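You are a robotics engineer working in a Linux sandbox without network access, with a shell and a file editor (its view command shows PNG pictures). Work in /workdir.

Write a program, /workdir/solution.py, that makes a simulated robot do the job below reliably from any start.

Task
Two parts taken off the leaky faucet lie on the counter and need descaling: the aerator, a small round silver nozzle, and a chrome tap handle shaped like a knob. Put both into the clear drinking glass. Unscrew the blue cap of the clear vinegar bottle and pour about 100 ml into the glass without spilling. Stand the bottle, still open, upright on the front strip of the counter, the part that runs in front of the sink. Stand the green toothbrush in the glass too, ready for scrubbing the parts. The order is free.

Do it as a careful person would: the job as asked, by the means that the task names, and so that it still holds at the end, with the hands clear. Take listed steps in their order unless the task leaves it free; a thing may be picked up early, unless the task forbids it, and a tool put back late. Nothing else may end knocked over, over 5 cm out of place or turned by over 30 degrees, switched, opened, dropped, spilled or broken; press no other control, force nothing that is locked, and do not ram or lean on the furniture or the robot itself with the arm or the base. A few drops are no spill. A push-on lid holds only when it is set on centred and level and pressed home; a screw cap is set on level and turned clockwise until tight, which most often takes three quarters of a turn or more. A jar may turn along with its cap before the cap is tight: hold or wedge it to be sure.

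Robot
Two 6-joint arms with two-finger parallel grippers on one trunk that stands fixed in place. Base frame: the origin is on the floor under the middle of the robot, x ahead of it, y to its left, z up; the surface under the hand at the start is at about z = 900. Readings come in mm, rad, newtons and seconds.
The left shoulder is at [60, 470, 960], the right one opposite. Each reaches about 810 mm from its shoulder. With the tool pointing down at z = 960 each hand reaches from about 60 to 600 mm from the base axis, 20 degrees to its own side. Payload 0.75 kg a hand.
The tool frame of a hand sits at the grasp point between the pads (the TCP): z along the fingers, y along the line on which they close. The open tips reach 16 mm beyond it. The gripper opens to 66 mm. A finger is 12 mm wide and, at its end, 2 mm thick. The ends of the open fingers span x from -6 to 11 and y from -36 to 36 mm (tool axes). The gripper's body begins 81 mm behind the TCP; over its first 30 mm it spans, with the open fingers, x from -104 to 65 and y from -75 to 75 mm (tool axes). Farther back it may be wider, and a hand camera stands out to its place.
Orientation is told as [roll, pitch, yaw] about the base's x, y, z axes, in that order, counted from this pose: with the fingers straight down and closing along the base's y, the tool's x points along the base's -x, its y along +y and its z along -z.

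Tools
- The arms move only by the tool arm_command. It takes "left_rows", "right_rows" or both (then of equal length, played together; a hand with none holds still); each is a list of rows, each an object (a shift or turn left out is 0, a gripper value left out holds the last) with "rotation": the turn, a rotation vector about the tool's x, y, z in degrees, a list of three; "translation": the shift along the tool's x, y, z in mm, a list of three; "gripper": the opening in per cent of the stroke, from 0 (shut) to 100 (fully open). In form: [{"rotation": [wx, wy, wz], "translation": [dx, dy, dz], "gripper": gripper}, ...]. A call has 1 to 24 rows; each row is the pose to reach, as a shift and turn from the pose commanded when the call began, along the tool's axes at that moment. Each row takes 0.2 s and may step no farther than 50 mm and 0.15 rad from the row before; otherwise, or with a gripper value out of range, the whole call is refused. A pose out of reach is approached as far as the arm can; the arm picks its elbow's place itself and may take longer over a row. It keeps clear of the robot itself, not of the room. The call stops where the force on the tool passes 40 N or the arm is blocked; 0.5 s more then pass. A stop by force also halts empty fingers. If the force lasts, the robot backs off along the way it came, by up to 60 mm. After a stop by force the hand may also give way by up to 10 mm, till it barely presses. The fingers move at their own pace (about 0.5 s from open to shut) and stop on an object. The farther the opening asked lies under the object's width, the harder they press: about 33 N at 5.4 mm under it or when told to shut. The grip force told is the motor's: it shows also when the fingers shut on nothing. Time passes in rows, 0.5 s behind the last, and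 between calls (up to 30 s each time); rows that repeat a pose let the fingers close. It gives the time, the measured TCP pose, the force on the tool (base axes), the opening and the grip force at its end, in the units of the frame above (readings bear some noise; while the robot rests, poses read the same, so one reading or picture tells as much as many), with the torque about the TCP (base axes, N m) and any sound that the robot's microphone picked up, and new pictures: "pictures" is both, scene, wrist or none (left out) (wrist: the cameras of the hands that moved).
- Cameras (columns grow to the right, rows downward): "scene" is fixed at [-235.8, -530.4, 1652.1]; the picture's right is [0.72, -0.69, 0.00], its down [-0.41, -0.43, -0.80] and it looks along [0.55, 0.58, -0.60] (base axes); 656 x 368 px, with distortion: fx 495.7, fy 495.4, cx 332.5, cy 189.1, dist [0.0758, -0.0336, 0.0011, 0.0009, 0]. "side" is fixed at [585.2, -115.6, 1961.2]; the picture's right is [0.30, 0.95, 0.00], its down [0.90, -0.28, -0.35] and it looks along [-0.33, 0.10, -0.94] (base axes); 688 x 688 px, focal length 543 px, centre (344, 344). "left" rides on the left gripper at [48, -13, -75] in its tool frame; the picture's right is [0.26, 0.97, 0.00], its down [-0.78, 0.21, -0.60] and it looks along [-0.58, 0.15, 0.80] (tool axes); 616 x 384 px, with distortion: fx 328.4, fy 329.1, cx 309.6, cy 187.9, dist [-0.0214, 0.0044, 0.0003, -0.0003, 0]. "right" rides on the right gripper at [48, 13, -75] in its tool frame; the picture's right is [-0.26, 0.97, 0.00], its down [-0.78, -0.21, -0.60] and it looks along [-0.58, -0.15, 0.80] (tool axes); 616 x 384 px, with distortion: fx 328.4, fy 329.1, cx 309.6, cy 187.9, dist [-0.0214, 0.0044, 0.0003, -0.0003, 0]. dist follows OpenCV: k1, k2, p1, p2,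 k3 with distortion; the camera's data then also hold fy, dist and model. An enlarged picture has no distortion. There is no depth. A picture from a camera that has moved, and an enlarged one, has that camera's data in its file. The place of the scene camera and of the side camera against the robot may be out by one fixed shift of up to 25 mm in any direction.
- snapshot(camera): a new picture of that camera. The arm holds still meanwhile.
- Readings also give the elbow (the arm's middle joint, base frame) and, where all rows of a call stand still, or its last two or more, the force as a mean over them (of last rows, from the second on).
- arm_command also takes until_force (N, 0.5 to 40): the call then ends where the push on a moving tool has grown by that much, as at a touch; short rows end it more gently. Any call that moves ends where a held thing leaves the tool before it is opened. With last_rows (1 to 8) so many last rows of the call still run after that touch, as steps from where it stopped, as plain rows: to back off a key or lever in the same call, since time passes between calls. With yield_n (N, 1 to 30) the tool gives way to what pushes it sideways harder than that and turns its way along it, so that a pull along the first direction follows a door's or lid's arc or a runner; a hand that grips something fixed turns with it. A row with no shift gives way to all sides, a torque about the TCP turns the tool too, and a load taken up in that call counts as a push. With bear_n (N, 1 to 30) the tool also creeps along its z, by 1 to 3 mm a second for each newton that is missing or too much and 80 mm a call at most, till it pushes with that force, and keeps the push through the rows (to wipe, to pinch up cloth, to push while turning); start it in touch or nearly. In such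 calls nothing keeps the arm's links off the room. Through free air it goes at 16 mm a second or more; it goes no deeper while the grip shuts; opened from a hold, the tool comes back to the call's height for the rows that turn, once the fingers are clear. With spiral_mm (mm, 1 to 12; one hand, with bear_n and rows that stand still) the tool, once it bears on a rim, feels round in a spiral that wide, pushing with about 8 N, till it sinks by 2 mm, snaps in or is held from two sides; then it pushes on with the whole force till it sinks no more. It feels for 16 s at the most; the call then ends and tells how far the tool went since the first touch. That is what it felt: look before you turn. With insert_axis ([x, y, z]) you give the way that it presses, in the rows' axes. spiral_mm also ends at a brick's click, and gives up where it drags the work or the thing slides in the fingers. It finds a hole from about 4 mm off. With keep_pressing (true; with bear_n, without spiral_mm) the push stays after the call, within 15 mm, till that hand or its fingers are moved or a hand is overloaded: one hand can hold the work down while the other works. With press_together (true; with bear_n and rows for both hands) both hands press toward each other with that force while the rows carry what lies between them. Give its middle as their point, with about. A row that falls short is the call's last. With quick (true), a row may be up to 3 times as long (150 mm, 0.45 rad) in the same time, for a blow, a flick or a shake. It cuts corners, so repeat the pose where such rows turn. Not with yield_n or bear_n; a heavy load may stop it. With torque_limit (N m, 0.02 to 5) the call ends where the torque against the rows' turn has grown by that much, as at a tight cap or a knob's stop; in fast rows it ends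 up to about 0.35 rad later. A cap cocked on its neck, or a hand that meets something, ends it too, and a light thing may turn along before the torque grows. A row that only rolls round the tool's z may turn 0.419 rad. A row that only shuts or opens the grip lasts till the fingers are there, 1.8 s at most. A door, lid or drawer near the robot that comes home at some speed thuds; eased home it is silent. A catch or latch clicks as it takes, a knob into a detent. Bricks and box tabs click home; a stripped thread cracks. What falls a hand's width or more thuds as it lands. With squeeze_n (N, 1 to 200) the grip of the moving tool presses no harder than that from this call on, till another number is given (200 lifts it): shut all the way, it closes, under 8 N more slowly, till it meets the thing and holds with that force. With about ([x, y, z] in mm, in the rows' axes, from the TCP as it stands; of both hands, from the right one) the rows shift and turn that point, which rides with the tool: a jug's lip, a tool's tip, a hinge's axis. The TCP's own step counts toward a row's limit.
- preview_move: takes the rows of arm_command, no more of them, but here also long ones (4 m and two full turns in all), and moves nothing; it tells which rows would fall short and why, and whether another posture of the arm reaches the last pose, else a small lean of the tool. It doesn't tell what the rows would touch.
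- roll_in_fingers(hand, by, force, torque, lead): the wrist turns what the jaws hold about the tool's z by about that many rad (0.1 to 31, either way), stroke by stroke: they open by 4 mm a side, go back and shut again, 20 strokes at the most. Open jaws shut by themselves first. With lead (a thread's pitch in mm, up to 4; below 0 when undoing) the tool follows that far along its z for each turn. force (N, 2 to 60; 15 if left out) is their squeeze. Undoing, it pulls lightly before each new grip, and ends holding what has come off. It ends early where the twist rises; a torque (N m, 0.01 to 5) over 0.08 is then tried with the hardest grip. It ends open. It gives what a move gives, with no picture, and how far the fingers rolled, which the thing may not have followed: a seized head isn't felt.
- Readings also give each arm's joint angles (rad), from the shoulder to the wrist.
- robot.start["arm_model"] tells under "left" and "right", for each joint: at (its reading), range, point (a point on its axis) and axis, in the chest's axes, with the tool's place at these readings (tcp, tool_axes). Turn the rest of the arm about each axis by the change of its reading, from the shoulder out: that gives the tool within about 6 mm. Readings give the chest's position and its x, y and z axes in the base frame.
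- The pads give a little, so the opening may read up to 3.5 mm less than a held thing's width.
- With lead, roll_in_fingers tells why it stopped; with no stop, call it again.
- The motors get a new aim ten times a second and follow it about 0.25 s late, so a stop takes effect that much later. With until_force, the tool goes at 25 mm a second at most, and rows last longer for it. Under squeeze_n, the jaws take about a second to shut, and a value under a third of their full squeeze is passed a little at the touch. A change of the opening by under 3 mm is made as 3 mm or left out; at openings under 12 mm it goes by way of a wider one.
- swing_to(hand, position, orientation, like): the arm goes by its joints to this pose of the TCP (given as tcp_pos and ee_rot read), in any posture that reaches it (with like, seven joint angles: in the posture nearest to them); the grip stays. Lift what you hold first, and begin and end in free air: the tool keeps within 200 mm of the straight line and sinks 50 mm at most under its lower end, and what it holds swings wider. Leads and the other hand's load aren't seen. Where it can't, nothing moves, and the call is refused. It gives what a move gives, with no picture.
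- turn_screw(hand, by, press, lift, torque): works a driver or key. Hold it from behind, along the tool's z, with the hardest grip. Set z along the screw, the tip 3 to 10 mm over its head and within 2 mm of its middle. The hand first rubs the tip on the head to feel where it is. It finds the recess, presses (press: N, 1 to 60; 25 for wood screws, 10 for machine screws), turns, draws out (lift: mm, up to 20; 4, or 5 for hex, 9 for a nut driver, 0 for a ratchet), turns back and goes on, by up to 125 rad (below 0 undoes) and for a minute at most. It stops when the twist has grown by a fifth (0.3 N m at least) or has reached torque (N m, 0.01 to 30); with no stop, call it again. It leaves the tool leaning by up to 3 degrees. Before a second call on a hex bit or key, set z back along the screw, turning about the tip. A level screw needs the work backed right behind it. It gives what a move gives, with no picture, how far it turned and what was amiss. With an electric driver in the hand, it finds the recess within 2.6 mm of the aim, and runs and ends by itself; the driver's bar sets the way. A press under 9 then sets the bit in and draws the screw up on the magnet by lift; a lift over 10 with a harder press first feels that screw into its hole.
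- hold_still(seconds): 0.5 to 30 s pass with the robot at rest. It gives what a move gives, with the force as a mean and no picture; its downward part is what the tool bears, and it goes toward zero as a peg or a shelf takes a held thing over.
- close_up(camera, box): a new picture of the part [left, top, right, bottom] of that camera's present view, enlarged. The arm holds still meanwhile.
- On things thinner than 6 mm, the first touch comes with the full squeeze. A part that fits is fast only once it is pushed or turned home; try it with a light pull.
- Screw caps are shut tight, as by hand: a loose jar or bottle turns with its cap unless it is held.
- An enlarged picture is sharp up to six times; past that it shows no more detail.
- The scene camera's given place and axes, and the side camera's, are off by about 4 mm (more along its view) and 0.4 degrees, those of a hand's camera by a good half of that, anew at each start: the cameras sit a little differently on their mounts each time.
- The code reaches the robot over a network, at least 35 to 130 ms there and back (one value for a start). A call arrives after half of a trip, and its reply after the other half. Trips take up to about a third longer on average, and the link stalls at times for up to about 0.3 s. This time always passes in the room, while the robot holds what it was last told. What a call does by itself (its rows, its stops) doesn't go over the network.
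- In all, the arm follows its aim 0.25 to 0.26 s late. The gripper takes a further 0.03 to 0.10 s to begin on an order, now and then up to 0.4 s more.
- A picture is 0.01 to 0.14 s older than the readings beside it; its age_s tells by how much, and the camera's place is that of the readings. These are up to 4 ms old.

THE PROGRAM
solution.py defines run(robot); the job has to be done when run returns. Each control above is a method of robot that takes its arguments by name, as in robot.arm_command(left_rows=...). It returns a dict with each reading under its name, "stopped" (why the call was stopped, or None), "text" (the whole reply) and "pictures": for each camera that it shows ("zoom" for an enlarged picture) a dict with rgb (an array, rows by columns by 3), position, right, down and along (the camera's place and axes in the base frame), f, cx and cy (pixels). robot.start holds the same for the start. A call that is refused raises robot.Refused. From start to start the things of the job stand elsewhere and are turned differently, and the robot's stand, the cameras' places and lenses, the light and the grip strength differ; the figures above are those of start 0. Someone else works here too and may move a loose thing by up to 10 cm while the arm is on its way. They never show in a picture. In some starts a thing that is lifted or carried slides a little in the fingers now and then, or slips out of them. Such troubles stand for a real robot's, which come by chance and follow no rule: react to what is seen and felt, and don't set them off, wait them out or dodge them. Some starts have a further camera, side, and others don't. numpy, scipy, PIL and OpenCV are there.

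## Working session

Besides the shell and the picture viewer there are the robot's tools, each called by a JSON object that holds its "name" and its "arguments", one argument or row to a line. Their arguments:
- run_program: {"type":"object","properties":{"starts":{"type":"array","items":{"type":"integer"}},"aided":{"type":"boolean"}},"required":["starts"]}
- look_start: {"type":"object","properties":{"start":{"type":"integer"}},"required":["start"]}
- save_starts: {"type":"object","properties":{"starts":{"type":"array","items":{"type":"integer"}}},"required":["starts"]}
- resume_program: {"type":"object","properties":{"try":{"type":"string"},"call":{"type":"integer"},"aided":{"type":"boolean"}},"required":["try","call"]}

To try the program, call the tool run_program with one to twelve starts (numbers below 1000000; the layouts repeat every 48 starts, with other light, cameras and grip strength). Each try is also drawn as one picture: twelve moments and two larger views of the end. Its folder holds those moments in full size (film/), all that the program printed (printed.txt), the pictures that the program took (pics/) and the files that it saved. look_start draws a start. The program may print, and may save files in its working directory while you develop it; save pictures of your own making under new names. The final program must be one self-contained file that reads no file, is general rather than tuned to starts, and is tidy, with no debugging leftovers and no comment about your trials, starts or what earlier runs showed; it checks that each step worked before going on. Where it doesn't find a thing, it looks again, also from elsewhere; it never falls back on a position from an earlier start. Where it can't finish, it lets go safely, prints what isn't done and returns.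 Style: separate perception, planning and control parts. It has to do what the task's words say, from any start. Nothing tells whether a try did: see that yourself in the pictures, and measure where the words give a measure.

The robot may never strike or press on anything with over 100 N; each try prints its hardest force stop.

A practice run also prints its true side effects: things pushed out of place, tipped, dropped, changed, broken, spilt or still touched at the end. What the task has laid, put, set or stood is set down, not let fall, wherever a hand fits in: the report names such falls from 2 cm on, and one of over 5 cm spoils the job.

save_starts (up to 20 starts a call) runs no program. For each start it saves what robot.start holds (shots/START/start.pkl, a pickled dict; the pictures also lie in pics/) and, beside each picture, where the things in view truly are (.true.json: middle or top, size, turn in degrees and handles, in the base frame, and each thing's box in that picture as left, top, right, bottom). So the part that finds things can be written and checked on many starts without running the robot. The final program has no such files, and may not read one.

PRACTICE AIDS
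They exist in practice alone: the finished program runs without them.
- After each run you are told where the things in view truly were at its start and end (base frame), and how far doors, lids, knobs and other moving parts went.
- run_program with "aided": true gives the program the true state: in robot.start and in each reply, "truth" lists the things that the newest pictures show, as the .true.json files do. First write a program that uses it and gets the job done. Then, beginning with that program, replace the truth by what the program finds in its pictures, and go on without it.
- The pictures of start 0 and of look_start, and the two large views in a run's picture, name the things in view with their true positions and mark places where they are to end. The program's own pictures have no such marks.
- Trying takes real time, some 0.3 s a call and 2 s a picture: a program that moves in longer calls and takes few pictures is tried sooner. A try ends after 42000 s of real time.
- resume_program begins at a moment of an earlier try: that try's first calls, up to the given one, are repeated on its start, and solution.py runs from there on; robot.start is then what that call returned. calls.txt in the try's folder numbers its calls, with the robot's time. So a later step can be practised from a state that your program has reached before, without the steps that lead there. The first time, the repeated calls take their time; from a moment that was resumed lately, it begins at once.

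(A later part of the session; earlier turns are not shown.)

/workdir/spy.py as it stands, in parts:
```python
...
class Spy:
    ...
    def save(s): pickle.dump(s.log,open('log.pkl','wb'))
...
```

View /workdir/runs/039_start402/film.png

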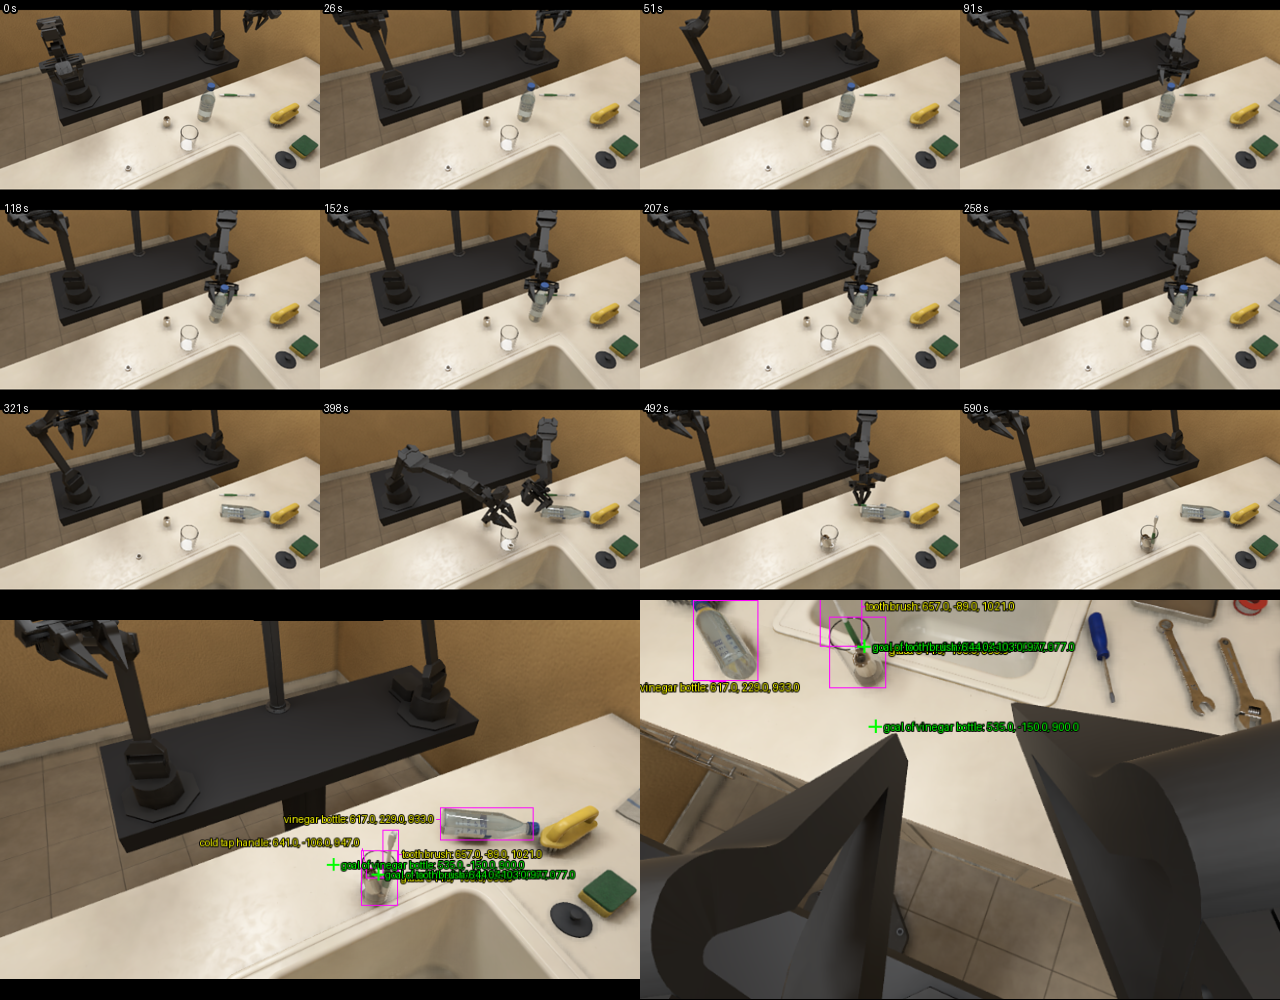

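```bash
cd /workdir && ls runs/039_start402 runs/039_start402/film && ls runs/039_start402/pics | head -80 && sed -n 1,140p runs/039_start402/calls.txt | cut -c1-170
```

```text
runs/039_start402:
calls.txt
film
film.png
pics
printed.txt
solution.py

runs/039_start402/film:
00_0s.png
01_26s.png
02_51s.png
03_91s.png
04_118s.png
05_152s.png
06_207s.png
07_258s.png
08_321s.png
09_398s.png
10_492s.png
11_590s.png
000_left.json
000_left.png
000_right.json
000_right.png
000_scene.json
000_scene.png
000_side.json
000_side.png
008_left.json
008_left.png
012_left.json
012_left.png
015_left.json
015_left.png
019_left.json
019_left.png
022_left.json
022_left.png
026_left.json
026_left.png
029_left.json
029_left.png
033_left.json
033_left.png
036_left.json
036_left.png
040_right.json
040_right.png
043_right.json
043_right.png
047_right.json
047_right.png
051_right.json
051_right.png
054_right.json
054_right.png
058_right.json
058_right.png
061_right.json
061_right.png
065_right.json
065_right.png
068_right.json
068_right.png
073_zoom.json
073_zoom.png
077_zoom.json
077_zoom.png
215_zoom.json
215_zoom.png
217_zoom.json
217_zoom.png
224_left.json
224_left.png
227_left.json
227_left.png
230_left.json
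230_left.png
233_left.json
233_left.png
237_left.json
237_left.png
240_left.json
240_left.png
243_left.json
243_left.png
246_left.json
246_left.png
249_left.json
249_left.png
253_right.json
253_right.png
256_right.json
256_right.png
259_right.json
259_right.png
262_right.json
262_right.png
265_right.json
265_right.png
1 1.4 s swing_to
2 2.8 s hold_still
3 4.2 s swing_to
4 5.6 s hold_still
5 7.9 s swing_to
6 9.3 s hold_still
7 9.4 s snapshot
8 11.0 s swing_to
9 12.4 s hold_still
10 12.6 s snapshot
11 14.3 s swing_to
12 15.7 s hold_still
13 15.8 s snapshot
14 20.2 s swing_to
15 21.6 s hold_still
16 21.7 s snapshot
17 23.2 s swing_to
18 24.6 s hold_still
19 24.7 s snapshot
20 26.3 s swing_to
21 27.7 s hold_still
22 27.8 s snapshot
23 29.6 s swing_to
24 31.0 s hold_still
25 31.1 s snapshot
26 32.6 s swing_to
27 34.0 s hold_still
28 34.1 s snapshot
29 35.3 s swing_to
30 36.7 s hold_still
31 36.8 s snapshot
32 39.1 s swing_to
33 40.5 s hold_still
34 40.6 s snapshot
35 42.2 s swing_to
36 43.6 s hold_still
37 43.7 s snapshot
38 45.5 s swing_to
39 46.9 s hold_still
40 47.0 s snapshot
41 51.4 s swing_to
42 52.8 s hold_still
43 52.9 s snapshot
44 54.4 s swing_to
45 55.8 s hold_still
46 55.9 s snapshot
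47 57.5 s swing_to
48 58.9 s hold_still
49 59.0 s snapshot
50 60.8 s swing_to
51 62.2 s hold_still
52 62.3 s snapshot
53 63.8 s swing_to
54 65.2 s hold_still
55 65.3 s snapshot
56 66.5 s swing_to
57 67.9 s hold_still
58 68.0 s snapshot
59 84.7 s arm_command
60 87.9 s swing_to
61 89.3 s hold_still
62 89.4 s close_up
63 90.9 s arm_command
64 91.9 s arm_command
65 92.0 s close_up
66 93.7 s arm_command
67 94.7 s arm_command
68 97.7 s arm_command
69 99.4 s arm_command
70 100.2 s arm_command
71 102.1 s arm_command
72 104.3 s arm_command
73 105.3 s arm_command
74 106.3 s arm_command
75 107.3 s arm_command
76 108.3 s arm_command
77 109.9 s hold_still
78 111.5 s hold_still
79 113.1 s arm_command
80 118.2 s arm_command
81 119.2 s arm_command
82 120.2 s arm_command
83 121.2 s arm_command
84 122.2 s arm_command
85 123.8 s hold_still
86 125.5 s hold_still
87 126.9 s arm_command
88 130.7 s arm_command
89 131.7 s arm_command
90 132.7 s arm_command
91 133.7 s arm_command
92 134.7 s arm_command
93 136.3 s hold_still
94 137.8 s hold_still
95 139.5 s arm_command
96 143.3 s arm_command
97 144.3 s arm_command
98 145.3 s arm_command
99 146.3 s arm_command
100 147.3 s arm_command
101 148.9 s hold_still
102 150.5 s hold_still
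103 152.1 s arm_command
104 155.9 s arm_command
105 157.1 s arm_command
106 158.3 s arm_command
107 159.3 s arm_command
108 160.3 s arm_command
109 161.9 s hold_still
110 163.5 s hold_still
111 165.1 s arm_command
112 168.9 s arm_command
113 169.9 s arm_command
114 170.9 s arm_command
115 171.9 s arm_command
116 172.9 s arm_command
117 174.5 s hold_still
118 176.1 s hold_still
119 177.7 s arm_command
120 181.5 s arm_command
121 182.6 s arm_command
122 183.6 s arm_command
123 184.6 s arm_command
124 185.6 s arm_command
125 187.2 s hold_still
126 188.8 s hold_still
127 190.4 s arm_command
128 194.2 s arm_command
129 195.2 s arm_command
130 196.2 s arm_command
131 197.2 s arm_command
132 198.2 s arm_command
133 199.8 s hold_still
134 201.4 s hold_still
135 203.0 s arm_command
136 206.9 s arm_command
137 207.9 s arm_command
138 208.9 s arm_command
139 209.9 s arm_command
140 211.1 s arm_command
```

```bash
cd /workdir && python -c "
from PIL import Image
import glob
fs=sorted(glob.glob('runs/039_start402/film/*'))
ims=[Image.open(f) for f in fs[3:8]]
print(ims[0].size)
W,H=ims[0].size
crop=[im.crop((int(W*.5),0,int(W*.9),int(H*.8))).resize((int(W*.4*1.6),int(H*.8*1.6)),Image.LANCZOS) for im in ims]
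z=[Image.open('runs/039_start402/pics/%s_zoom.png'%n).convert('RGB') for n in ('073','077')]
w,h=crop[0].size
out=Image.new('RGB',(w*4,h*2))
for i,c in enumerate(crop[:4]): out.paste(c,(i*w,0))
for i,c in enumerate(z): out.paste(c.resize((h,h)),(i*h,h))
out.save('v/a.png'); print(out.size)
"; cat src/d_plan.py
```

```text
(640, 400)
(1636, 1024)


# ======================================================================================
# Planning
# ======================================================================================

Held = namedtuple("Held", "kind pose")      # the thing's pose in the tool's frame
Option = namedtuple("Option", "merit pose")
NO_OPTION = Option(-np.inf, None)
NOWHERE = shift(-UP * COUNTER)
RECEIVED = Held("toothbrush", shift((PAD[0], 0, 0)) @ attitude(0.0, 0.0) @ shift((-72, 0, -TAIL[0, 2])))

MARGIN = 28.0
PARK = deg([-20, -20, 60, 35, 95, 145])
POLE = lathe(np.array([(830, 40.0), (1700, 40.0)]))
PALM = np.array([(0, y, -103, 28) for y in (-50, -17, 17, 50)] + [(-40, 0, -105, 25), (-80, 0, -105, 25), (45, 15, -90, 25),
                (45, -15, -90, 25), (0, 0, -140, 38), (0, 0, -170, 38), (0, 0, -200, 38)], float)
FINGER = np.array([4.0, 16, 30, 46, 64])    # depths behind the fingertip
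GAPE = {"bottle": OPEN, "cap": 50.0, "aerator": 46.0, "knob": 56.0, "toothbrush": 34.0}
WIDTH = {"bottle": (24, 66), "cap": (26, 35), "aerator": (19, 28), "knob": (27, 41), "toothbrush": (0.6, 19)}
# Where the tool stops on its way to a grasp, in the grasp's frame; it looks at the first two.
APPROACH = {"bottle": [(0, 0, -95), (0, 0, -60), (0, 0, 0)], "aerator": [(12, 0, -85), (0, 0, -40), (0, 0, -30)],
            "knob": [(12, 0, -85), (0, 0, -40), (0, 0, -30)], "toothbrush": [(33, 0, -105), (21, 0, -60), (0, 0, -30)]}
LIFT = {"bottle": 35.0, "cap": 45.0, "aerator": 45.0, "knob": 45.0, "toothbrush": 45.0}
LIFT_REACH = 650.0      # how far out a shoulder lifts the bottle with strength to spare
# Tilt of the bottle in degrees, and how far its lip is then short of the glass's middle and over the rim.
POUR = np.array([(0, 76, 240), (30, 50, 148), (45, 28, 104), (60, 8, 60), (70, 6, 36), (80, 6, 24), (90, 6, 18)], float)
POUR_TILTS = deg([0, 20, 45, 60, 80, 100])


def raised(pose, height):
    return shift(UP * height) @ pose


def facing(pose):
    """The azimuth toward which a tool with level fingers leans."""
    return azimuth(pose[..., :3, 1]) - np.pi / 2


def pad_height(lean):
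    """How high the pads' middle stands when the fingertips just clear the counter."""
    return 1.5 + 4 * np.cos(lean) + 5 * abs(np.sin(lean))


def approach(held, grasp):
    """The tool's way to a grasp."""
    stages = shift(APPROACH[held.kind] + [(0, 0, 0)])
    way = grasp[..., None, :, :] @ stages
    if held.kind == "bottle":           # it fills the open hand, which therefore comes in at its neck
        way[..., :-1, 2, 3] = np.maximum(way[..., :-1, 2, 3], COUNTER + NECK)
    elif held.kind == "toothbrush":     # the looks are at its green grip
        way[..., :2, :3, 3] += place(grasp @ (held.pose - shift(PAD)))[..., None, :]
    else:                               # the looks are from steeply above
        lean = np.arccos(np.minimum(-grasp[..., 2, 2], 1))
        steep = grasp @ shift(PAD) @ spin(1, np.maximum(lean - deg(35), 0)) @ shift(-PAD)
        way[..., :2, :, :] = steep[..., None, :, :] @ stages[:2]
    return way


def lifting(chain, kind, grasp):
    """The tool's way up from a grasp; a bottle that stands too far out is first drawn nearer."""
    out = (place(grasp) - chain.shoulder) * [1, 1, 0]
    drawn = shift(3 * UP - unit(out) * np.maximum(norm(out)[..., None] - LIFT_REACH, 0) * (kind == "bottle")) @ grasp
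    return np.stack([drawn, raised(drawn, LIFT[kind] - 3)], -3)


def departure(held, pose):
    """The tool's way from a thing that it has let go of."""
    if held.kind == "bottle":
        return approach(held, pose)[..., ::-1, :, :]
    return pose[..., None, :, :] @ shift([(0, 0, 0), (0, 0, -55)])


def by_neck(held):
    """Whether the bottle or the toothbrush is held by its neck."""
    return norm(place(held.pose) - PAD) > (NECK - 30 if held.kind == "bottle" else 40)


def upright(held):
    """The lean of the tool that has the toothbrush pointing up."""
    return np.arctan2(-held.pose[0, 0], -held.pose[2, 0])


def receiving(arm, brush):
    """The tool pose(s) that take the upright toothbrush from the other hand."""
    neck = place(brush @ shift((72, 0, TAIL[0, 2])))
    return shift(neck) @ attitude(-arm.side * deg(60), np.pi / 2) @ shift((-PAD[0], 0, 0))


def insertion(held, pose):
    """The tool's way into the glass, from where its load is well over the rim."""
    lowest = carry(pose @ held.pose, SHAPES[held.kind])[..., 2].min(-1)
    return np.stack([raised(pose, RIM + 42 - lowest[..., None]), pose], -3)


def pouring(glass, held, toward, side, tilt):
    """Tool pose(s) that tilt the bottle over the glass; side +1 pours to the tool's right."""
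    back, height = (np.interp(np.degrees(tilt), POUR[:, 0], POUR[:, i])[..., None] for i in (1, 2))
    lip = carry(held.pose, UP[None] * MOUTH)[0] - [0, side * NECK_RADIUS, 0]
    spot = place(glass) + UP * (RIM - COUNTER + height) + heading(toward + side * np.pi / 2) * back
    return shift(spot) @ attitude(toward, np.pi / 2, side * tilt) @ shift(-lip)


def bottle_keeps(tilt):
    """The most ml that stay in the bottle at this tilt."""
    height, across = grid(np.arange(3.5, MOUTH), np.arange(-31.75, 32, 0.5))
    radius = np.where(height > 187, NECK_RADIUS, np.interp(height, *BOTTLE.T) - 1.5)
    under_lip = (height - MOUTH) * np.cos(tilt) + (across + NECK_RADIUS) * np.sin(tilt) < 0
    return np.sqrt(np.maximum(radius ** 2 - across ** 2, 0))[under_lip].sum() / 1000


def wall_gap(points):
    """How near the points (in the glass's frame) come to its wall."""
    middle = np.interp(points[..., 2], *GLASS.T) - GLASS_WALL / 2
    return np.hypot(norm(points[..., :2]) - middle, np.maximum(points[..., 2] - GLASS[-1, 0], 0)).min(-1) - GLASS_WALL / 2


def finger_edges(opening):
    depth, side, face, edge = grid(np.arange(0, 66, 4.0), [-1, 1], [0, 1], [-1, 1])
    return np.c_[3 + edge * (5.5 + 0.2 * depth), side * (opening / 2 + face * (2 + 0.35 * depth)), 16 - depth]


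def shown(lens, poses, points):
    """The share of the points that a hand's camera sees, past its own open fingers, from each tool pose."""
    field, edges = np.ones(lens.size[::-1], np.float32), finger_edges(OPEN)
    for finger in (edges[edges[:, 1] > 0], edges[edges[:, 1] < 0]):
        cv2.fillConvexPoly(field, cv2.convexHull(lens.pixels(carry(inv(lens.mount), finger)).astype(np.int32)), 0)
    pixels = lens.pixels(carry(inv(poses @ lens.mount), points)).astype(np.float32)
    return cv2.remap(cv2.erode(field, disc(6)), pixels, None, cv2.INTER_NEAREST).mean(1)


def spheres(chain, q, opening, held=None):
    """Middles and radii of balls that cover the arm; the first ones are the fingers and what they hold."""
    depth, side = grid(FINGER, [-1, 1])
    balls = np.c_[np.full_like(depth, 3), side * (opening / 2 + 1 + 0.175 * depth), 16 - depth, 6 + 0.2 * depth]
    if held:
        points = SHAPES[held.kind]
        balls = np.vstack([np.pad(carry(held.pose, points[::len(points) // 70 * 2 + 1]), ((0, 0), (0, 1))), balls])
    balls = np.vstack([balls, PALM])
    shoulder, elbow, wrist, tool = chain.frames(q)
    share = np.linspace(0.2, 1, 5)[:, None]
    links = [place(elbow)[..., None, :] * share + place(end)[..., None, :] * (1 - share) for end in (shoulder, wrist)]
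    return np.concatenate([carry(tool, balls[:, :3]), *links], -2), np.r_[balls[:, 3], np.full(10, 38.0)]


class Room:
    """The room that one arm has, with its fingers set and its load in hand."""

    def __init__(self, scene, arm, opening, held=None, but=(), other=None):
        self.chain, self.opening, self.held = arm.chain, opening, held
        self.tree = cKDTree(np.vstack([POLE, scene.clutter, *scene.points(but)]))
        self.other = other

    def gaps(self, middles, radii):
        gaps = np.minimum(self.tree.query(middles, distance_upper_bound=120)[0], 120) - radii
        if self.other:
            for balls in self.other[0]:
                apart = (cdist(middles.reshape(-1, 3), balls) - self.other[1]).min(1)
                gaps = np.minimum(gaps, apart.reshape(gaps.shape) - radii)
        return gaps

    def clearance(self, q, landing=False):
        """The arm's least distance from anything; when landing, fingers and load may touch the counter."""
        middles, radii = spheres(self.chain, q, self.opening, self.held)
        heights = middles[..., 2] - radii - COUNTER
        return np.minimum(self.gaps(middles, radii).min(-1), heights[..., -len(PALM) - 10 if landing else 0:].min(-1))

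    def rate(self, ways, least=8.0):
        """Merit of each way (ways x poses): its clearance, less for awkward postures; -inf if it cannot be gone."""
        q = self.chain.solve(np.concatenate([ways[:, :1]] + [
            shift((place(ways[:, i + 1]) - place(ways[:, i])) * -share)[:, None] @ ways[:, i + 1, None]
            for i in range(ways.shape[1] - 1) for share in (0.5, 0)], 1))
        merit = np.full(len(ways), -np.inf)
        fit = ~np.isnan(q).any((1, 2)) & (abs(np.diff(q, axis=1)).max((1, 2), initial=0) < 0.8)
        if fit.any():
            q = q[fit]
            clearance = self.clearance(q, landing=True).min(1)
            merit[fit] = np.where(clearance > least, np.minimum(clearance, MARGIN) - self.strain(q).max(1), -np.inf)
        return merit

    def strain(self, q):
        """Grows where the arm is stretched (friction then reads as a great force), folded, twisted or heavily loaded."""
        elbow, wrist, tool = (place(frame) - self.chain.shoulder for frame in self.chain.frames(q)[1:])
        lever = norm((0.8 * elbow + 0.85 * wrist + 0.85 * tool)[..., :2]) * (bool(self.held) and self.held.kind == "bottle")
        return (np.maximum(norm(wrist) - 520, 0) / 9) ** 2 + np.maximum(170 - norm(wrist[..., :2]), 0) / 4 \
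            + np.maximum(0.35 - abs(q[..., 4]), 0) * 20 + abs(q[..., 3]) * 4 + np.maximum(abs(q[..., 5]) - 2.6, 0) * 20 \
            + np.maximum(lever - 1080, 0) / 5


def best(merits, poses):
    index = np.argmax(merits) if len(merits) else None
    return NO_OPTION if index is None or np.isinf(merits[index]) else Option(merits[index], poses[index])


class Planner:
    """Chooses hands, grasps, places and paths, for the scene as it is now."""

    def __init__(self, scene, arms):
        self.scene, self.arms = scene, arms
        self.merits = {}    # of the holds that have been judged

    def other(self, arm):
        return self.arms[arm is self.arms[0]]

    def room(self, arm, but=(), sweep=()):
        """The arm's room as things stand now, with the other arm where it is and in the postures of its sweep."""
        other = self.other(arm)
        balls = spheres(other.chain, np.array([other.goal, *sweep]), other.width, other.held)
        return Room(self.scene, arm, arm.width, arm.held, but, balls)

    def route(self, arm, goal):
        """Joint waypoints to the goal, with clear straight lines between them."""
        if np.isnan(goal).any():
            raise NoPath(f"a pose is out of the {arm.hand} arm's reach")
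        room, chain, ends = self.room(arm), arm.chain, np.array([arm.goal, goal])
        allowed, end_balls = room.clearance(ends) - 3, spheres(chain, ends, OPEN)[0]
        nodes = [arm.goal, goal, *self.detours(arm, arm.goal, goal), *self.detours(arm, goal, arm.goal)]
        balls = spheres(chain, np.array(nodes), OPEN)[0]
        length = norm(balls[:, None] - balls).max(-1) + 60 * abs(np.array(nodes)[:, None] - nodes).max(-1) + 80

        @lru_cache(maxsize=None)
        def free(i, j):
            path = np.linspace(nodes[i], nodes[j], int(length[i, j] / 25))
            away = norm(spheres(chain, path, OPEN)[0][:, None] - end_balls).max(-1)
            if arm.held and arm.held.kind == "bottle":
                wrist, tool = chain.frames(path)[2:]
                if (tool @ arm.held.pose)[:, 2, 2].min() < 0.85 or norm((place(wrist) - chain.shoulder)[:, :2]).min() < 110:
                    return False
            return (room.clearance(path) > np.minimum(MARGIN, (allowed + 0.12 * away).min(1))).all()

        stops = range(2, len(nodes))
        ways = [(0, *via, 1) for count in (0, 1, 2) for via in itertools.permutations(stops, count)]
        for way in sorted(ways, key=lambda way: length[way[:-1], way[1:]].sum()):
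            if free(*way[-2:]) and all(map(free, way[:-1], way[1:])):
                return [nodes[i] for i in way[1:]]
        raise NoPath(f"the {arm.hand} arm has no clear path")

    @staticmethod
    def detours(arm, q, other):
        """Postures above and behind q, also with the tool turned as at the other end, and drawn-in ones at q's azimuth."""
        tool, turned = arm.chain.tool(np.array([q, other]))
        up, back = grid([0, 60, 130, 220, 320], [0, 70, 160, 280])
        moved = arm.chain.solve(shift(UP * up[1:, None] - heading(arm.chain.toward(place(tool))) * back[1:, None]) @ tool)
        over = arm.chain.solve(shift(place(tool - turned) + np.outer([70, 140, 220], UP)) @ turned)
        drawn = [[q[0], *deg(shape), q[5]] for shape in ((-20, 60, 0, 100), (-20, 45, 0, 60), (-30, 80, 0, 0))]
        return [*moved[abs(moved - q).max(1) < 1.7], *over[~np.isnan(over[:, 0])], *np.array(drawn)]

    def grasps(self, arm, kind, thing):
        """Tool poses that take the thing, what each then holds, and their merits."""
        posture = LYING if lies(thing) else np.eye(4)
        thing = thing @ inv(posture)
        plane, toward, pad, bank = arm.chain.toward(place(thing)), azimuth(thing[:3, 0]), PAD, 0.0
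        if kind == "bottle":
            skew, lean, height = grid(deg(np.arange(-48, 49, 8)), [np.pi / 2], [120, NECK + 3])
            way = toward = plane + skew
            cost = 10 * abs(skew) + 12 * (height > NECK)
            spot, pad = UP * height[:, None], np.outer(height < NECK, [0, 0, -14])
        elif kind == "toothbrush":
            slight = deg([-12, 0, 12])
            skew, lean, bank, along = grid(slight, deg(np.arange(-40, 41, 10)), slight, [0.0, 64, 72, 84])
            way = toward = toward + skew
            cost = 40 * abs(skew) + 8 * abs(lean) + 40 * abs(bank) + abs(along - 72) / 3 * (along > 0)
            cost[(along > 0) & (bank != 0)] = np.inf    # banked fingertips ride over the thin neck
            spot = along[:, None] * thing[:3, 0] + UP * (pad_height(lean) + 8 * abs(bank))[:, None]
        elif posture is LYING:      # it may go into the glass either way up, so each end is tried as its top
            flip, skew, lean, bank = grid([0, np.pi], deg([-10, 0, 10]), deg(np.arange(-40, 1, 10)), deg([-18, 0, 18]))
            toward = toward + flip
            way, cost = toward + skew, 30 * abs(skew) + 60 * abs(bank)
            spot = heading(toward) * 9 + UP * (13 + 8 * abs(bank))[:, None]
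        else:
            skew, lean = grid(deg(np.arange(-150, 151, 15)), deg(np.arange(0, 61, 10)))
            way, cost = plane + skew, 2 * abs(skew) + 8 * lean
            if kind == "knob":
                across = abs(np.sin(way - toward))
                cost, spot = cost + np.where(across > 0.6, np.inf, 6 * across), UP * 38
            else:
                toward, spot = way, UP * pad_height(lean)[:, None]
        poses = shift(place(thing) + spot) @ attitude(way, lean) @ spin(0, bank) @ shift(-np.array(pad))
        helds = inv(poses) @ shift(place(thing)) @ spin(2, toward) @ posture
        if kind == "toothbrush":
            helds[:, 1, 3] = -4 * helds[:, 1, 2]
        ways = np.concatenate([approach(Held(kind, helds), poses), lifting(arm.chain, kind, poses)], 1)
        if kind == "bottle":
            for i, held in enumerate(helds):
                loaded = Room(self.scene, arm, OPEN, Held(kind, held), [kind])
                cost[i] += MARGIN - loaded.rate(ways[i, None, -3:], least=0)[0]
        return poses, helds, Room(self.scene, arm, GAPE[kind], but=[kind]).rate(ways) - cost

    def pick(self, arms, kind, thing, sequel, enough=999):
        """The grasp that does best together with its sequel; the option's pose is (arm, tool pose, held)."""
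        options = [(merit, arm, pose, Held(kind, held)) for arm in arms
                   for pose, held, merit in zip(*self.grasps(arm, kind, thing)) if merit > -np.inf]
        chosen, workable = NO_OPTION, set()
        for merit, arm, pose, held in sorted(options, key=lambda option: -option[0]):
            if merit + MARGIN <= chosen.merit or len(workable) == enough:
                break
            hold = (sequel, arm, *np.round(held.pose[:3, :3] * [4, 4, 20]).ravel(), round(norm(place(held.pose)) / 9))
            if hold not in self.merits:
                self.merits[hold] = sequel(arm, held).merit
            if self.merits[hold] > -np.inf:
                workable.add(hold)
                chosen = max(chosen, Option(merit + self.merits[hold], (arm, pose, held)), key=lambda option: option.merit)
        return chosen

    def use(self, arm, held):
        """How the thing is put to use from this hold."""
        return {"bottle": self.pour, "toothbrush": self.stand}.get(held.kind, self.drop)(arm, held)

    def grasp(self, kind):
        """The grasp to take the thing with: such that it can then be used, or else be passed on."""
        thing = self.scene.things[kind]
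        choice = self.pick(self.arms, kind, thing, self.use)
        if choice.merit < 5:
            choice = max(choice, self.pick(self.arms, kind, thing, self.pass_on, enough=6), key=lambda option: option.merit)
        return choice

    def pass_on(self, arm, held):
        return (self.handover if held.kind == "toothbrush" else self.relay)(arm, held)

    def spots(self, arm, held, low, high):
        """Tool poses that set the held thing down in that part of the counter, where it then is, and their merits."""
        skews = deg(np.arange(-135, 181, 45) if held.kind == "toothbrush" else [-24, 0, 24])
        x, y, skew = grid(np.arange(low[0], high[0] + 1, 25.0), np.arange(low[1], high[1] + 1, 30.0), skews)
        points = np.c_[x, y, 0 * x + COUNTER]
        centred = shift(-SHAPES[held.kind].mean(0) * [1, 1, 0])
        things = standing(points, arm.chain.toward(points) + skew - facing(inv(held.pose))) @ centred
        poses = things @ inv(held.pose)
        loaded = Room(self.scene, arm, WIDTH[held.kind][1], held, [held.kind])
        merits = loaded.rate(np.stack([raised(poses, LIFT[held.kind]), poses], 1), least=18)
        merits += Room(self.scene, arm, GAPE[held.kind], but=[held.kind]).rate(departure(held, poses)) - MARGIN
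        return poses, things, merits - 3 * abs(skew) / skews.max()

    def relay(self, arm, held):
        """Where to set the thing down so that it can be taken anew, and then used."""
        edge = self.scene.edge
        poses, things, merits = self.spots(arm, held, (edge + 45, -270), (edge + 220, 330))
        merits = merits - np.maximum(edge + 15 - carry(things, SHAPES[held.kind])[..., 0].min(1), 0)
        options = [NO_OPTION]
        for taker in sorted(self.arms, key=lambda worker: norm(place(self.scene.things["glass"]) - worker.chain.shoulder)):
            handy = merits - np.maximum(norm(place(things) - taker.chain.shoulder) - 500, 0) / 3
            for i in np.argsort(-handy)[:80]:
                if merits[i] == -np.inf or len(options) > 8:
                    break
                retake = self.pick([taker], held.kind, things[i], self.use)
                if retake.pose:
                    options.append(Option(merits[i] + retake.merit - 3 * MARGIN, poses[i]))
        return max(options, key=lambda option: option.merit)

    def handover(self, arm, held):
        """Where to hold out the toothbrush, upright and over the counter, for the other hand to take its neck."""
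        if by_neck(held):
            return NO_OPTION
        taker = self.other(arm)
        x, y, z = grid(self.scene.edge + np.arange(-50, 140, 30), np.arange(-160, 161, 40), [1040, 1100, 1160, 1220])
        poses = shift(np.c_[x, y, z]) @ attitude(-arm.side * deg(60), upright(held)) @ shift(-place(held.pose))
        merits = Room(self.scene, arm, GAPE[held.kind], held, [held.kind]).rate(departure(held, poses), least=15)
        taking = approach(RECEIVED, receiving(taker, poses @ held.pose))
        merits += Room(self.scene, taker, OPEN, but=[held.kind]).rate(taking, least=15)
        merits += self.stand(taker, RECEIVED).merit - 3 * MARGIN
        return best(merits - np.maximum(self.scene.edge + 70 - x, 0) / 8 - (z - 1040) / 30, poses)

    def grasp_if(self, kind, other, pose):
        """The grasp of one thing, supposing that another stood at about that pose."""
        scene = copy.copy(self.scene)
        scene.things = {**scene.things, other: pose}
        scene.clutter = np.vstack([scene.clutter, *carry(shift(14 * heading(deg([0, 90, 180, 270]))) @ pose, SHAPES[other])])
        return Planner(scene, self.arms).grasp(kind)

    def blocker(self, kind):
        """The thing that would best be moved aside, so that this one can be taken; None if that would not help."""
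        movable = self.scene.things.keys() - {kind, "glass", "cap"}
        options = [Option(self.grasp_if(kind, other, NOWHERE).merit, other) for other in movable]
        return max([NO_OPTION, *options], key=lambda option: option.merit).pose

    def prospect(self, kind, pose):
        """How well the things that are yet to go into the glass can be handled, once this one stands there."""
        waiting = self.scene.things.keys() - {kind, "glass", "cap", None if self.scene.capped else "bottle"}
        return sum(max(self.grasp_if(other, kind, pose).merit, -200) for other in waiting)

    def rest(self, arm, held):
        """Where to leave the thing: out of the arms' way, and the bottle in front of the sink."""
        scene, lanes = self.scene, []
        strip = (scene.edge + 60, scene.sink - 570), (scene.edge + 215, scene.sink + 570)
        poses, things, merits = self.spots(arm, held, *strip)
        for kind in scene.things.keys() - {held.kind, "cap"}:
            for point in carry(scene.things[kind], np.outer([-35, 20, 75] if kind == "toothbrush" else [0], [1, 0, 0])):
                ways = sorted((worker.chain.shoulder - point for worker in self.arms), key=norm)
                lanes += [point + np.outer(np.arange(0, 340, 20), unit(way)) for way in ways[:2 if kind == "glass" else 1]]
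        aside = cKDTree(np.vstack(lanes)[:, :2]).query(place(things)[:, :2])[0]
        astray = np.maximum(abs(place(things)[:, 1] - scene.sink) - 240, 0) * (held.kind == "bottle")
        merits += np.minimum(aside, 190) / 3 - np.maximum(90 - aside, 0) - astray / 4 - 25 * (astray > 0)
        unhindered, options = self.prospect(held.kind, NOWHERE), [NO_OPTION]
        while len(options) < 12 and merits.max() > max(option.merit for option in options) + 5:
            index = merits.argmax()
            hindrance = max(unhindered - self.prospect(held.kind, things[index]), 0)
            options.append(Option(merits[index] - hindrance, poses[index]))
            merits[norm(place(things - things[index])) < 55] = -np.inf
        return max(options, key=lambda option: option.merit)

    def station(self, arm, held):
        """A pose that holds the bottle out to the other hand, leaning toward it."""
        other = self.other(arm)
        x, y, z = grid([190.0, 220, 250], other.side * np.array([85, 115, 145]), [1045.0, 1070])
        points = np.c_[x, y, z]
        lean = other.chain.toward(points)
        leaning = shift(points) @ spin(2, lean) @ spin(1, deg(-15)) @ spin(2, -lean)
        poses = leaning @ attitude(arm.chain.toward(points), np.pi / 2) @ shift((0, 0, 14))
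        merits = Room(self.scene, arm, OPEN, held, ["bottle"]).rate(poses[:, None])
        merits += Room(self.scene, other, OPEN, but=["bottle"]).rate(np.stack([
            self.cap_grasp(other, poses @ held.pose) @ shift(-UP * back) for back in (55, 0)], 1))
        return best(merits - norm(points - [220, other.side * 115, 1045]) / 10, poses)

    @staticmethod
    def cap_grasp(arm, bottle):
        top = bottle @ shift(UP * (CAP_TOP + 2))
        local = (heading(arm.chain.toward(place(top)))[..., None, :] @ bottle[..., :3, :3])[..., 0, :]
        return top @ attitude(azimuth(local), 0.0)

    def pour(self, arm, held):
        """The direction of the tool and the side to pour to, as the option's pose."""
        if by_neck(held):
            return NO_OPTION
        glass = self.scene.things["glass"]
        choices, ways, costs = [], [], []
        for side, skew in itertools.product((1, -1), deg(np.arange(-45, 46, 15))):
            toward = arm.chain.toward(place(glass))
            for _ in range(3):
                toward = arm.chain.toward(place(pouring(glass, held, toward, side, deg(85)))) + skew
            choices.append((toward, side))
            ways.append(pouring(glass, held, toward, side, POUR_TILTS))
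            costs.append(6 * abs(skew) + 4 * (side != arm.side))
        merits = np.minimum(Room(self.scene, arm, OPEN, held, ["bottle", "glass"]).rate(np.array(ways)),
                            Room(self.scene, arm, 2 * BOTTLE[0, 1], but=["bottle"]).rate(np.array(ways)) + 12)
        return best(merits - costs, choices)

    def drop(self, arm, held):
        """The pose that has the held part as deep in the glass as the opened fingers allow, and the knob upright."""
        glass, shape = self.scene.things["glass"], carry(held.pose, SHAPES[held.kind])
        lean, ahead, depth = grid(deg(np.arange(0, 91, 5)), np.arange(-12.0, 13, 3), np.arange(2.0, 62, 4))
        middle = (shape.max(0) + shape.min(0)) / 2
        poses = shift(np.c_[ahead, 0 * ahead, GLASS[-1, 0] - depth]) @ attitude(0.0, lean) @ shift(-middle)
        tilt = np.arccos(np.clip((poses @ held.pose)[:, 2, 2], -1, 1)) * (held.kind == "knob")
        poses, lean, depth, tilt, ahead = (a[tilt < deg(11)] for a in (poses, lean, depth, tilt, ahead))
        gap = wall_gap(carry(poses, np.vstack([shape, finger_edges(WIDTH[held.kind][1])])))
        merits = np.where(gap > 2, np.minimum(gap, 5) * 3 + depth / 3 - 25 * tilt - abs(ahead) / 6 - 25, -np.inf)
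        chosen = [np.where(lean == value, merits, -np.inf).argmax() for value in np.unique(lean[merits > -np.inf])]
        index, skew = grid(np.array(chosen, int), deg(np.arange(-45, 46, 15)))
        poses = standing(place(glass), arm.chain.toward(place(glass)) + skew) @ poses[index]
        room = Room(self.scene, arm, WIDTH[held.kind][1], held, [held.kind, "glass"])
        return best(room.rate(insertion(held, poses)) + np.minimum(merits[index], 0) - 2 * abs(skew), poses)

    def stand(self, arm, held):
        """The pose that has the toothbrush upright, with its tail on the middle of the glass's floor."""
        if not by_neck(held):
            return NO_OPTION
        tip = carry(held.pose, TAIL)[0]
        spot = place(self.scene.things["glass"]) + UP * (GLASS_FLOOR - COUNTER)
        skew, tilt = grid(deg(np.arange(-60, 61, 10)), deg([-6, 0, 6]))
        poses = shift(spot) @ attitude(arm.chain.toward(spot) + skew, upright(held) + tilt) @ shift(-tip)
        ways = insertion(held, poses)
        merits = Room(self.scene, arm, GAPE[held.kind], held, [held.kind, "glass"]).rate(ways)
        merits += Room(self.scene, arm, GAPE[held.kind], but=[held.kind]).rate(departure(held, poses), least=5) - MARGIN
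        return best(merits - 60 * abs(tilt) - 3 * abs(skew), poses)

    def viewpoint(self, arm, height, sweep):
        """Joints that give the camera a clear, slant view of the glass at that height, all through the other's sweep."""
        target, rise, distance = place(self.scene.things["glass"]) + UP * height, deg(30), 230
        turned, tipped, factor, roll, off = grid(deg(np.arange(-60, 61, 15)), deg([-4, 0, 8]), [1, 1.25, 1.55, 1.9, 2.3],
                                                 deg([-150, -70, 0, 70, 150]), deg([36, 43, 50]))
        sight = shift(target) @ attitude(arm.chain.toward(target) + turned, np.pi / 2 - rise - tipped, roll)
        eyes = sight @ shift(-UP * distance * factor[:, None])
        poses = eyes @ spin(1, off) @ shift(-place(arm.camera.lens.mount))
        line = target - sight[:, None, :3, 2] * np.linspace(70, distance * factor, 8).T[..., None]
        unhidden = self.room(arm, ["glass"], sweep).gaps(line, 0).min(1)
        column = place(self.scene.things["glass"]) + lathe(np.array([(15, 31.0), (height, 36.0), (height + 90, 15.0)]), 8)
        merits = self.room(arm, sweep=sweep).rate(poses[:, None], least=20) + np.minimum(unhidden, 55)
        costs = 25 * abs(tipped) + 8 * factor + abs(roll) + 4 * off + 6 * abs(turned)
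        option = best(merits + 80 * shown(arm.camera.lens, poses, column) - costs, poses)
        if option.pose is None:
            raise NoPath(f"the {arm.hand} camera has no view of the glass")
        return arm.chain.solve(option.pose)
```

View /workdir/v/a.png

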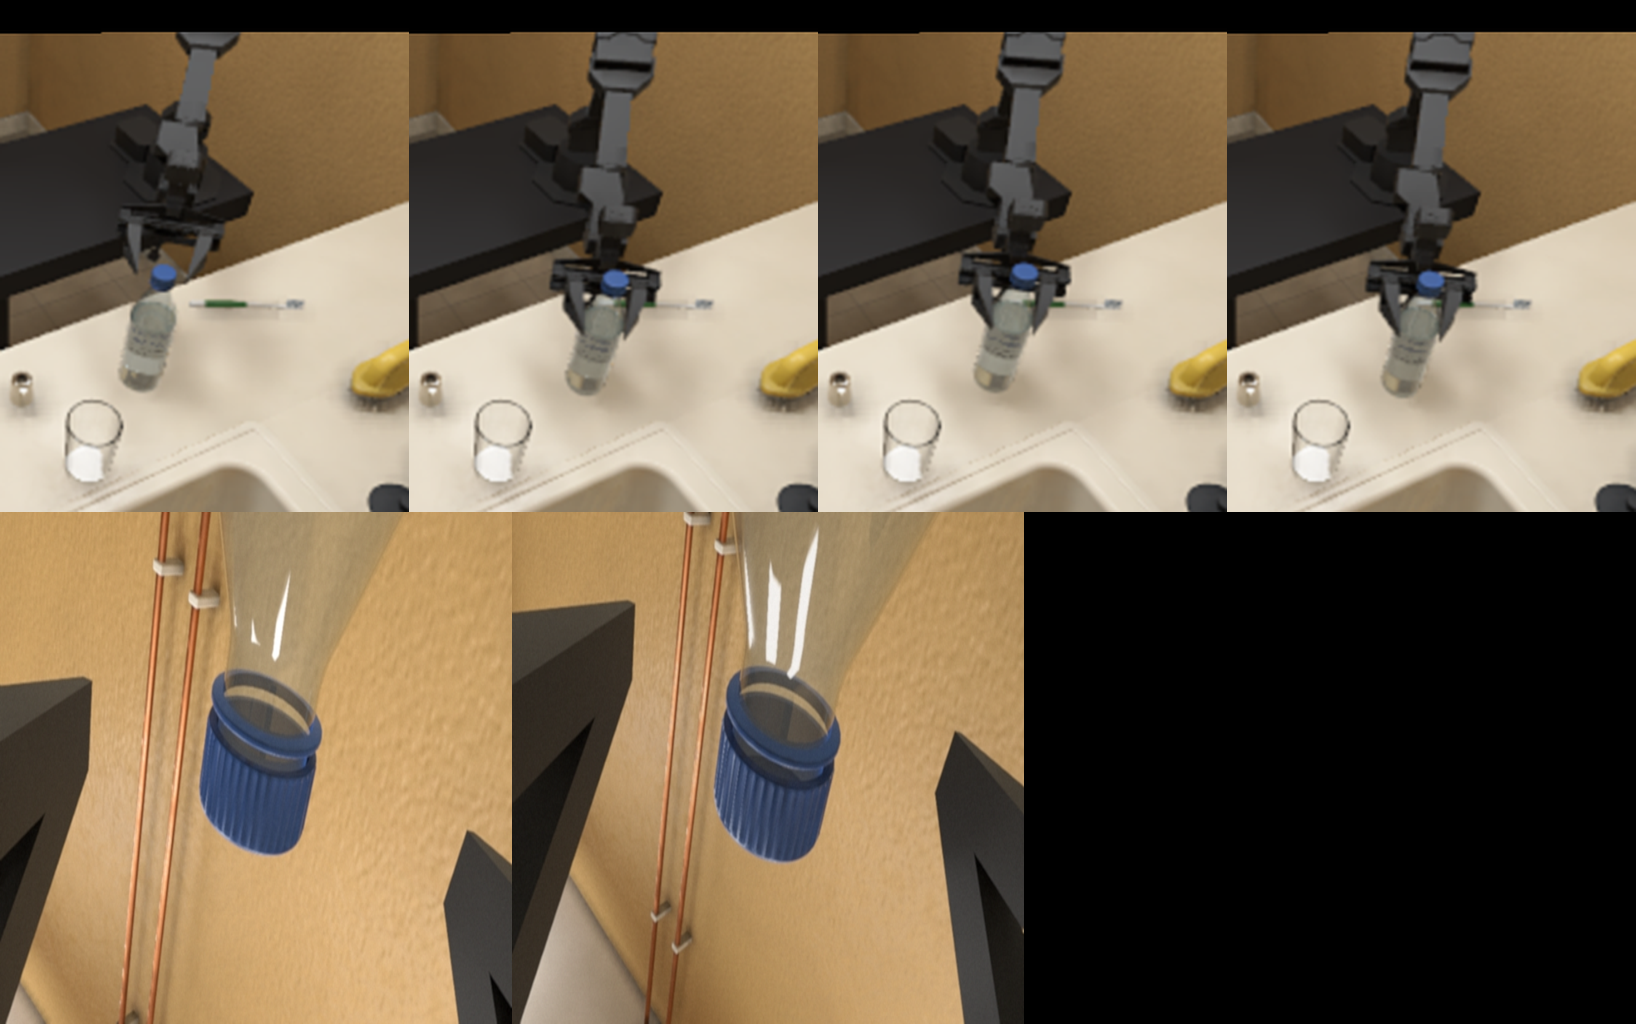

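```bash
cd /workdir && cat stub.py devrun.py spy.py lg rp.py ed.py; cat x_slip.py
```

```text
import sys; sys.path.insert(0,'/workdir')
import devrun
def run(robot): devrun.go(robot)
import sys; sys.path.insert(0,'/workdir')
from spy import *; import importlib.util
def instrument(*a):
    ns={}; exec(open('/workdir/tracer.py').read(),ns); return ns['instrument'](*a)
def go(robot,old=None,upto=0,extra='',splice=False):
    old=load(old) if old else None
    if splice: old[upto]['reply']=robot.start
    r=Spy(robot,old,upto); ns=module(extra=open('/workdir/'+extra).read() if extra else ''); out=open('log.txt','w'); instrument(ns,out,r)
    said=[]; ns['print']=lambda t:(said.append(t),ns['say']('PRINT',t))
    try: ns['run'](r)
    except End: pass
    except Exception: traceback.print_exc(file=out); print(traceback.format_exc()[-600:])
    finally: r.save(); print(' | '.join([t.replace('Setback: ','')[:70] for t in said[:-1]][:4]+[str(len(said))]+said[-1:]))
    return ns
"""dev: logs every call of a run, and replays logged calls"""
import pickle,time,builtins,traceback,glob,os,numpy as np
np.set_printoptions(precision=1,suppress=True,linewidth=170)
def source(parts='*'):
    return ''.join(open(f).read() for f in sorted(glob.glob('/workdir/src/%s_*.py'%parts)))
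def module(parts='*',extra=''):
    ns={'__name__':'sol'}; path='/tmp/sol_%d.py'%os.getpid(); open(path,'w').write(source(parts)+extra); exec(compile(open(path).read(),path,'exec'),ns); return ns
class End(BaseException): pass
class Spy:
    def __init__(s,robot,old=None,upto=0):
        s.robot=robot; s.old=old; s.upto=upto; s.start=old[0]['reply'] if old else robot.start; s.log=[dict(name='start',args={},reply=s.start)]
        s.Refused=robot.Refused if robot else type('Refused',(Exception,),{}); s.calls=0
    def __getattr__(s,name):
        def call(**k):
            n=len(s.log)
            if s.old and s.calls<s.upto:
                if n>=len(s.old): raise End()
                e=s.old[n]
                if e['name']!=name: print('replay differs at',n,e['name'],name); raise End()
                r=e['reply']
            elif s.robot is None: raise End()
            else:
                try: r=getattr(s.robot,name)(**k)
                except s.Refused as err: r=str(err)
            s.log.append(dict(name=name,args=k,reply=r)); s.calls+=1
            if isinstance(r,str): raise s.Refused(r)
            return r
        return call
    def save(s): pickle.dump(s.log,open('log.pkl','wb'))
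def load(run): return pickle.load(open(f'/workdir/runs/{run}/log.pkl','rb'))
#!/bin/bash
# lg RUN [from-pattern] [to-pattern] : compact log
f=$(ls -d /workdir/runs/$1* | head -1)/log.txt
sed -n "/${2:-survey}/,/${3:-NOEND}/p" $f | grep -v "#[0-9]* \(swing\|trim\|follow\|grip\|sink\|look_over\|bring\|line_up\|dose\|right\)" | python3 -c "
import sys,re
o=[];p=[];last='';ring=''
for l in sys.stdin:
    l=l.rstrip()
    m=re.search(r'liquid_in .*-> \((\S+) (\S+)\)',l)
    if m: last='%.0f/%.0f'%(float(m[1]),1000*float(m[2])); continue
    m=re.search(r'find_ring .* (\S+)\)',l)
    if m: ring=' ring '+m[1]; continue
    m=re.search(r'look .*tilt (\S+)',l)
    if m: p.append(m[1]+':'+last); continue
    if p: print('   ',' '.join(p[-12:])); p=[]
    print(l.replace(' yaw 0','').replace('(   ) ','').replace(' arr','')[:130]+ring); ring=''
if p: print('   ',' '.join(p[-12:]))"
"""replay a logged run up to a call; gives ns, job"""
from spy import *; from sheet import *
import devrun,io
def replay(run,upto,extra=''):
    run=sorted(glob.glob('/workdir/runs/'+run+'*'))[0].split('/')[-1]
    L=load(run); r=Spy(None,L,upto); ns=module(extra=extra); jobs=[]
    J=ns['Job']; init=J.__init__
    def i2(s,robot): init(s,robot); jobs.append(s)
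    J.__init__=i2
    views=[]; V=ns['View']; vi=V.__init__
    def v2(s,*a): vi(s,*a); s.call=r.calls; s.state=[(x.q.copy(),x.goal.copy(),x.held,x.width) for x in jobs[0].arms]; s.things=dict(jobs[0].scene.things); views.append(s)
    V.__init__=v2
    try: ns['run'](r)
    except End: pass
    return ns,jobs[0],{v.call:v for v in views},L
def dots(view,pts,img=None,col=(255,0,0),r=1):
    import cv2
    img=view.rgb.copy() if img is None else img
    for p in view.project(pts): cv2.circle(img,tuple(np.round(p).astype(int).tolist()),r,col,-1)
    return img
def edit(p,*pairs):
    s=open(p).read()
    for a,b in pairs:
        assert s.count(a)==1,(p,a,s.count(a)); s=s.replace(a,b)
    open(p,'w').write(s)
def swap(p,a,b,new):
    s=open(p).read(); assert s.count(a)==1,(a,s.count(a)); i=s.index(a); j=s.index(b,i) if b else len(s); open(p,'w').write(s[:i]+new+s[j:])

_take=Job.take; _slipped=[]
def _take2(self,kind):
    _take(self,kind)
    arm=next((a for a in self.arms if a.holds('knob')),None)
    if kind!='knob' or arm is None or _slipped: return
    _slipped.append(1); rng=np.random.default_rng(int(abs(place(arm.pose)[0]*100))); g=place(self.scene.things['glass']); k=place(arm.pose)
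    for _ in range(300):
        p=k+(g-k)*rng.uniform(0,1.1)+np.r_[rng.normal(0,50,2),0]; p[2]=COUNTER+rng.uniform(50,75)
        if not self.scene.edge+80<p[0]<self.scene.edge+220 or cKDTree(np.vstack(self.scene.points())[:,:2]).query(p[:2])[0]<70: continue
        T=shift(p)@spin(2,rng.uniform(0,7))@spin(rng.integers(2),deg(rng.choice([-1,1])*rng.uniform(60,85)))@shift((0,0,-24))@inv(arm.held.pose)
        q=arm.chain.solve(T)
        if np.isnan(q).any() or self.planner.room(arm).clearance(q)<15: continue
        try: self.go(arm,q)
        except NoPath: continue
        arm.release(66); raise Setback('made to slip at %s'%p.round())
Job.take=_take2
```

```bash
cd /workdir && cp solution.py solution_039.py && cp stub.py solution.py
```

```text
(no output)
```

{"name": "run_program", "arguments": {
  "starts": [402]
}}

```text
start 402: the program ran to its end; ended at 783 s after 608 calls; force stops 0; side effects: cold handle on the floor; picture: runs/040_start402/film.png
truly, at the start (base frame, mm): aerator middle [628.0, -374.0, 905.0], turned -122.0 degrees; glass middle [644.0, -103.0, 955.0], turned -109.0 degrees; cold tap handle middle [501.0, -132.0, 924.0], turned -15.0 degrees; vinegar bottle middle [540.0, 54.0, 1009.0], turned -141.0 degrees; counter front strip top [535.0, -150.0, 900.0], turned -90.0 degrees; toothbrush middle [490.0, 301.0, 908.0], turned 63.0 degrees
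truly, at the end (base frame, mm): aerator middle [654.0, -94.0, 921.0], turned -140.0 degrees; glass middle [644.0, -103.0, 955.0], turned -109.0 degrees; cold tap handle middle [386.0, -1511.0, 16.0], turned -39.0 degrees; vinegar bottle middle [530.0, -296.0, 1009.0], turned 179.0 degrees; counter front strip top [535.0, -150.0, 900.0], turned -90.0 degrees; toothbrush middle [623.0, -107.0, 1009.0], turned -160.0 degrees
truly, parts that move: top left unit drawer slides from 0 (shut) to 495 (open) mm: 0 at the start, 0 to 0 on the way, 0 at the end; second left unit drawer slides from 0 (shut) to 495 (open) mm: 0 at the start, 0 to 0 on the way, 0 at the end; spout outlet turns from 0 (shut) to 0 (open) degrees: 0 at the start, 0 to 0 on the way, 0 at the end; swing spout turns from -60 (shut) to 60 (open) degrees: 17 at the start, 17 to 17 on the way, 17 at the end
The glass holds about 111 ml. | the right arm stopped: stopped (right hand): the held thing left the t | the knob is nowhere to be seen. | 4 | Not done: putting the tap handle into the glass.
```

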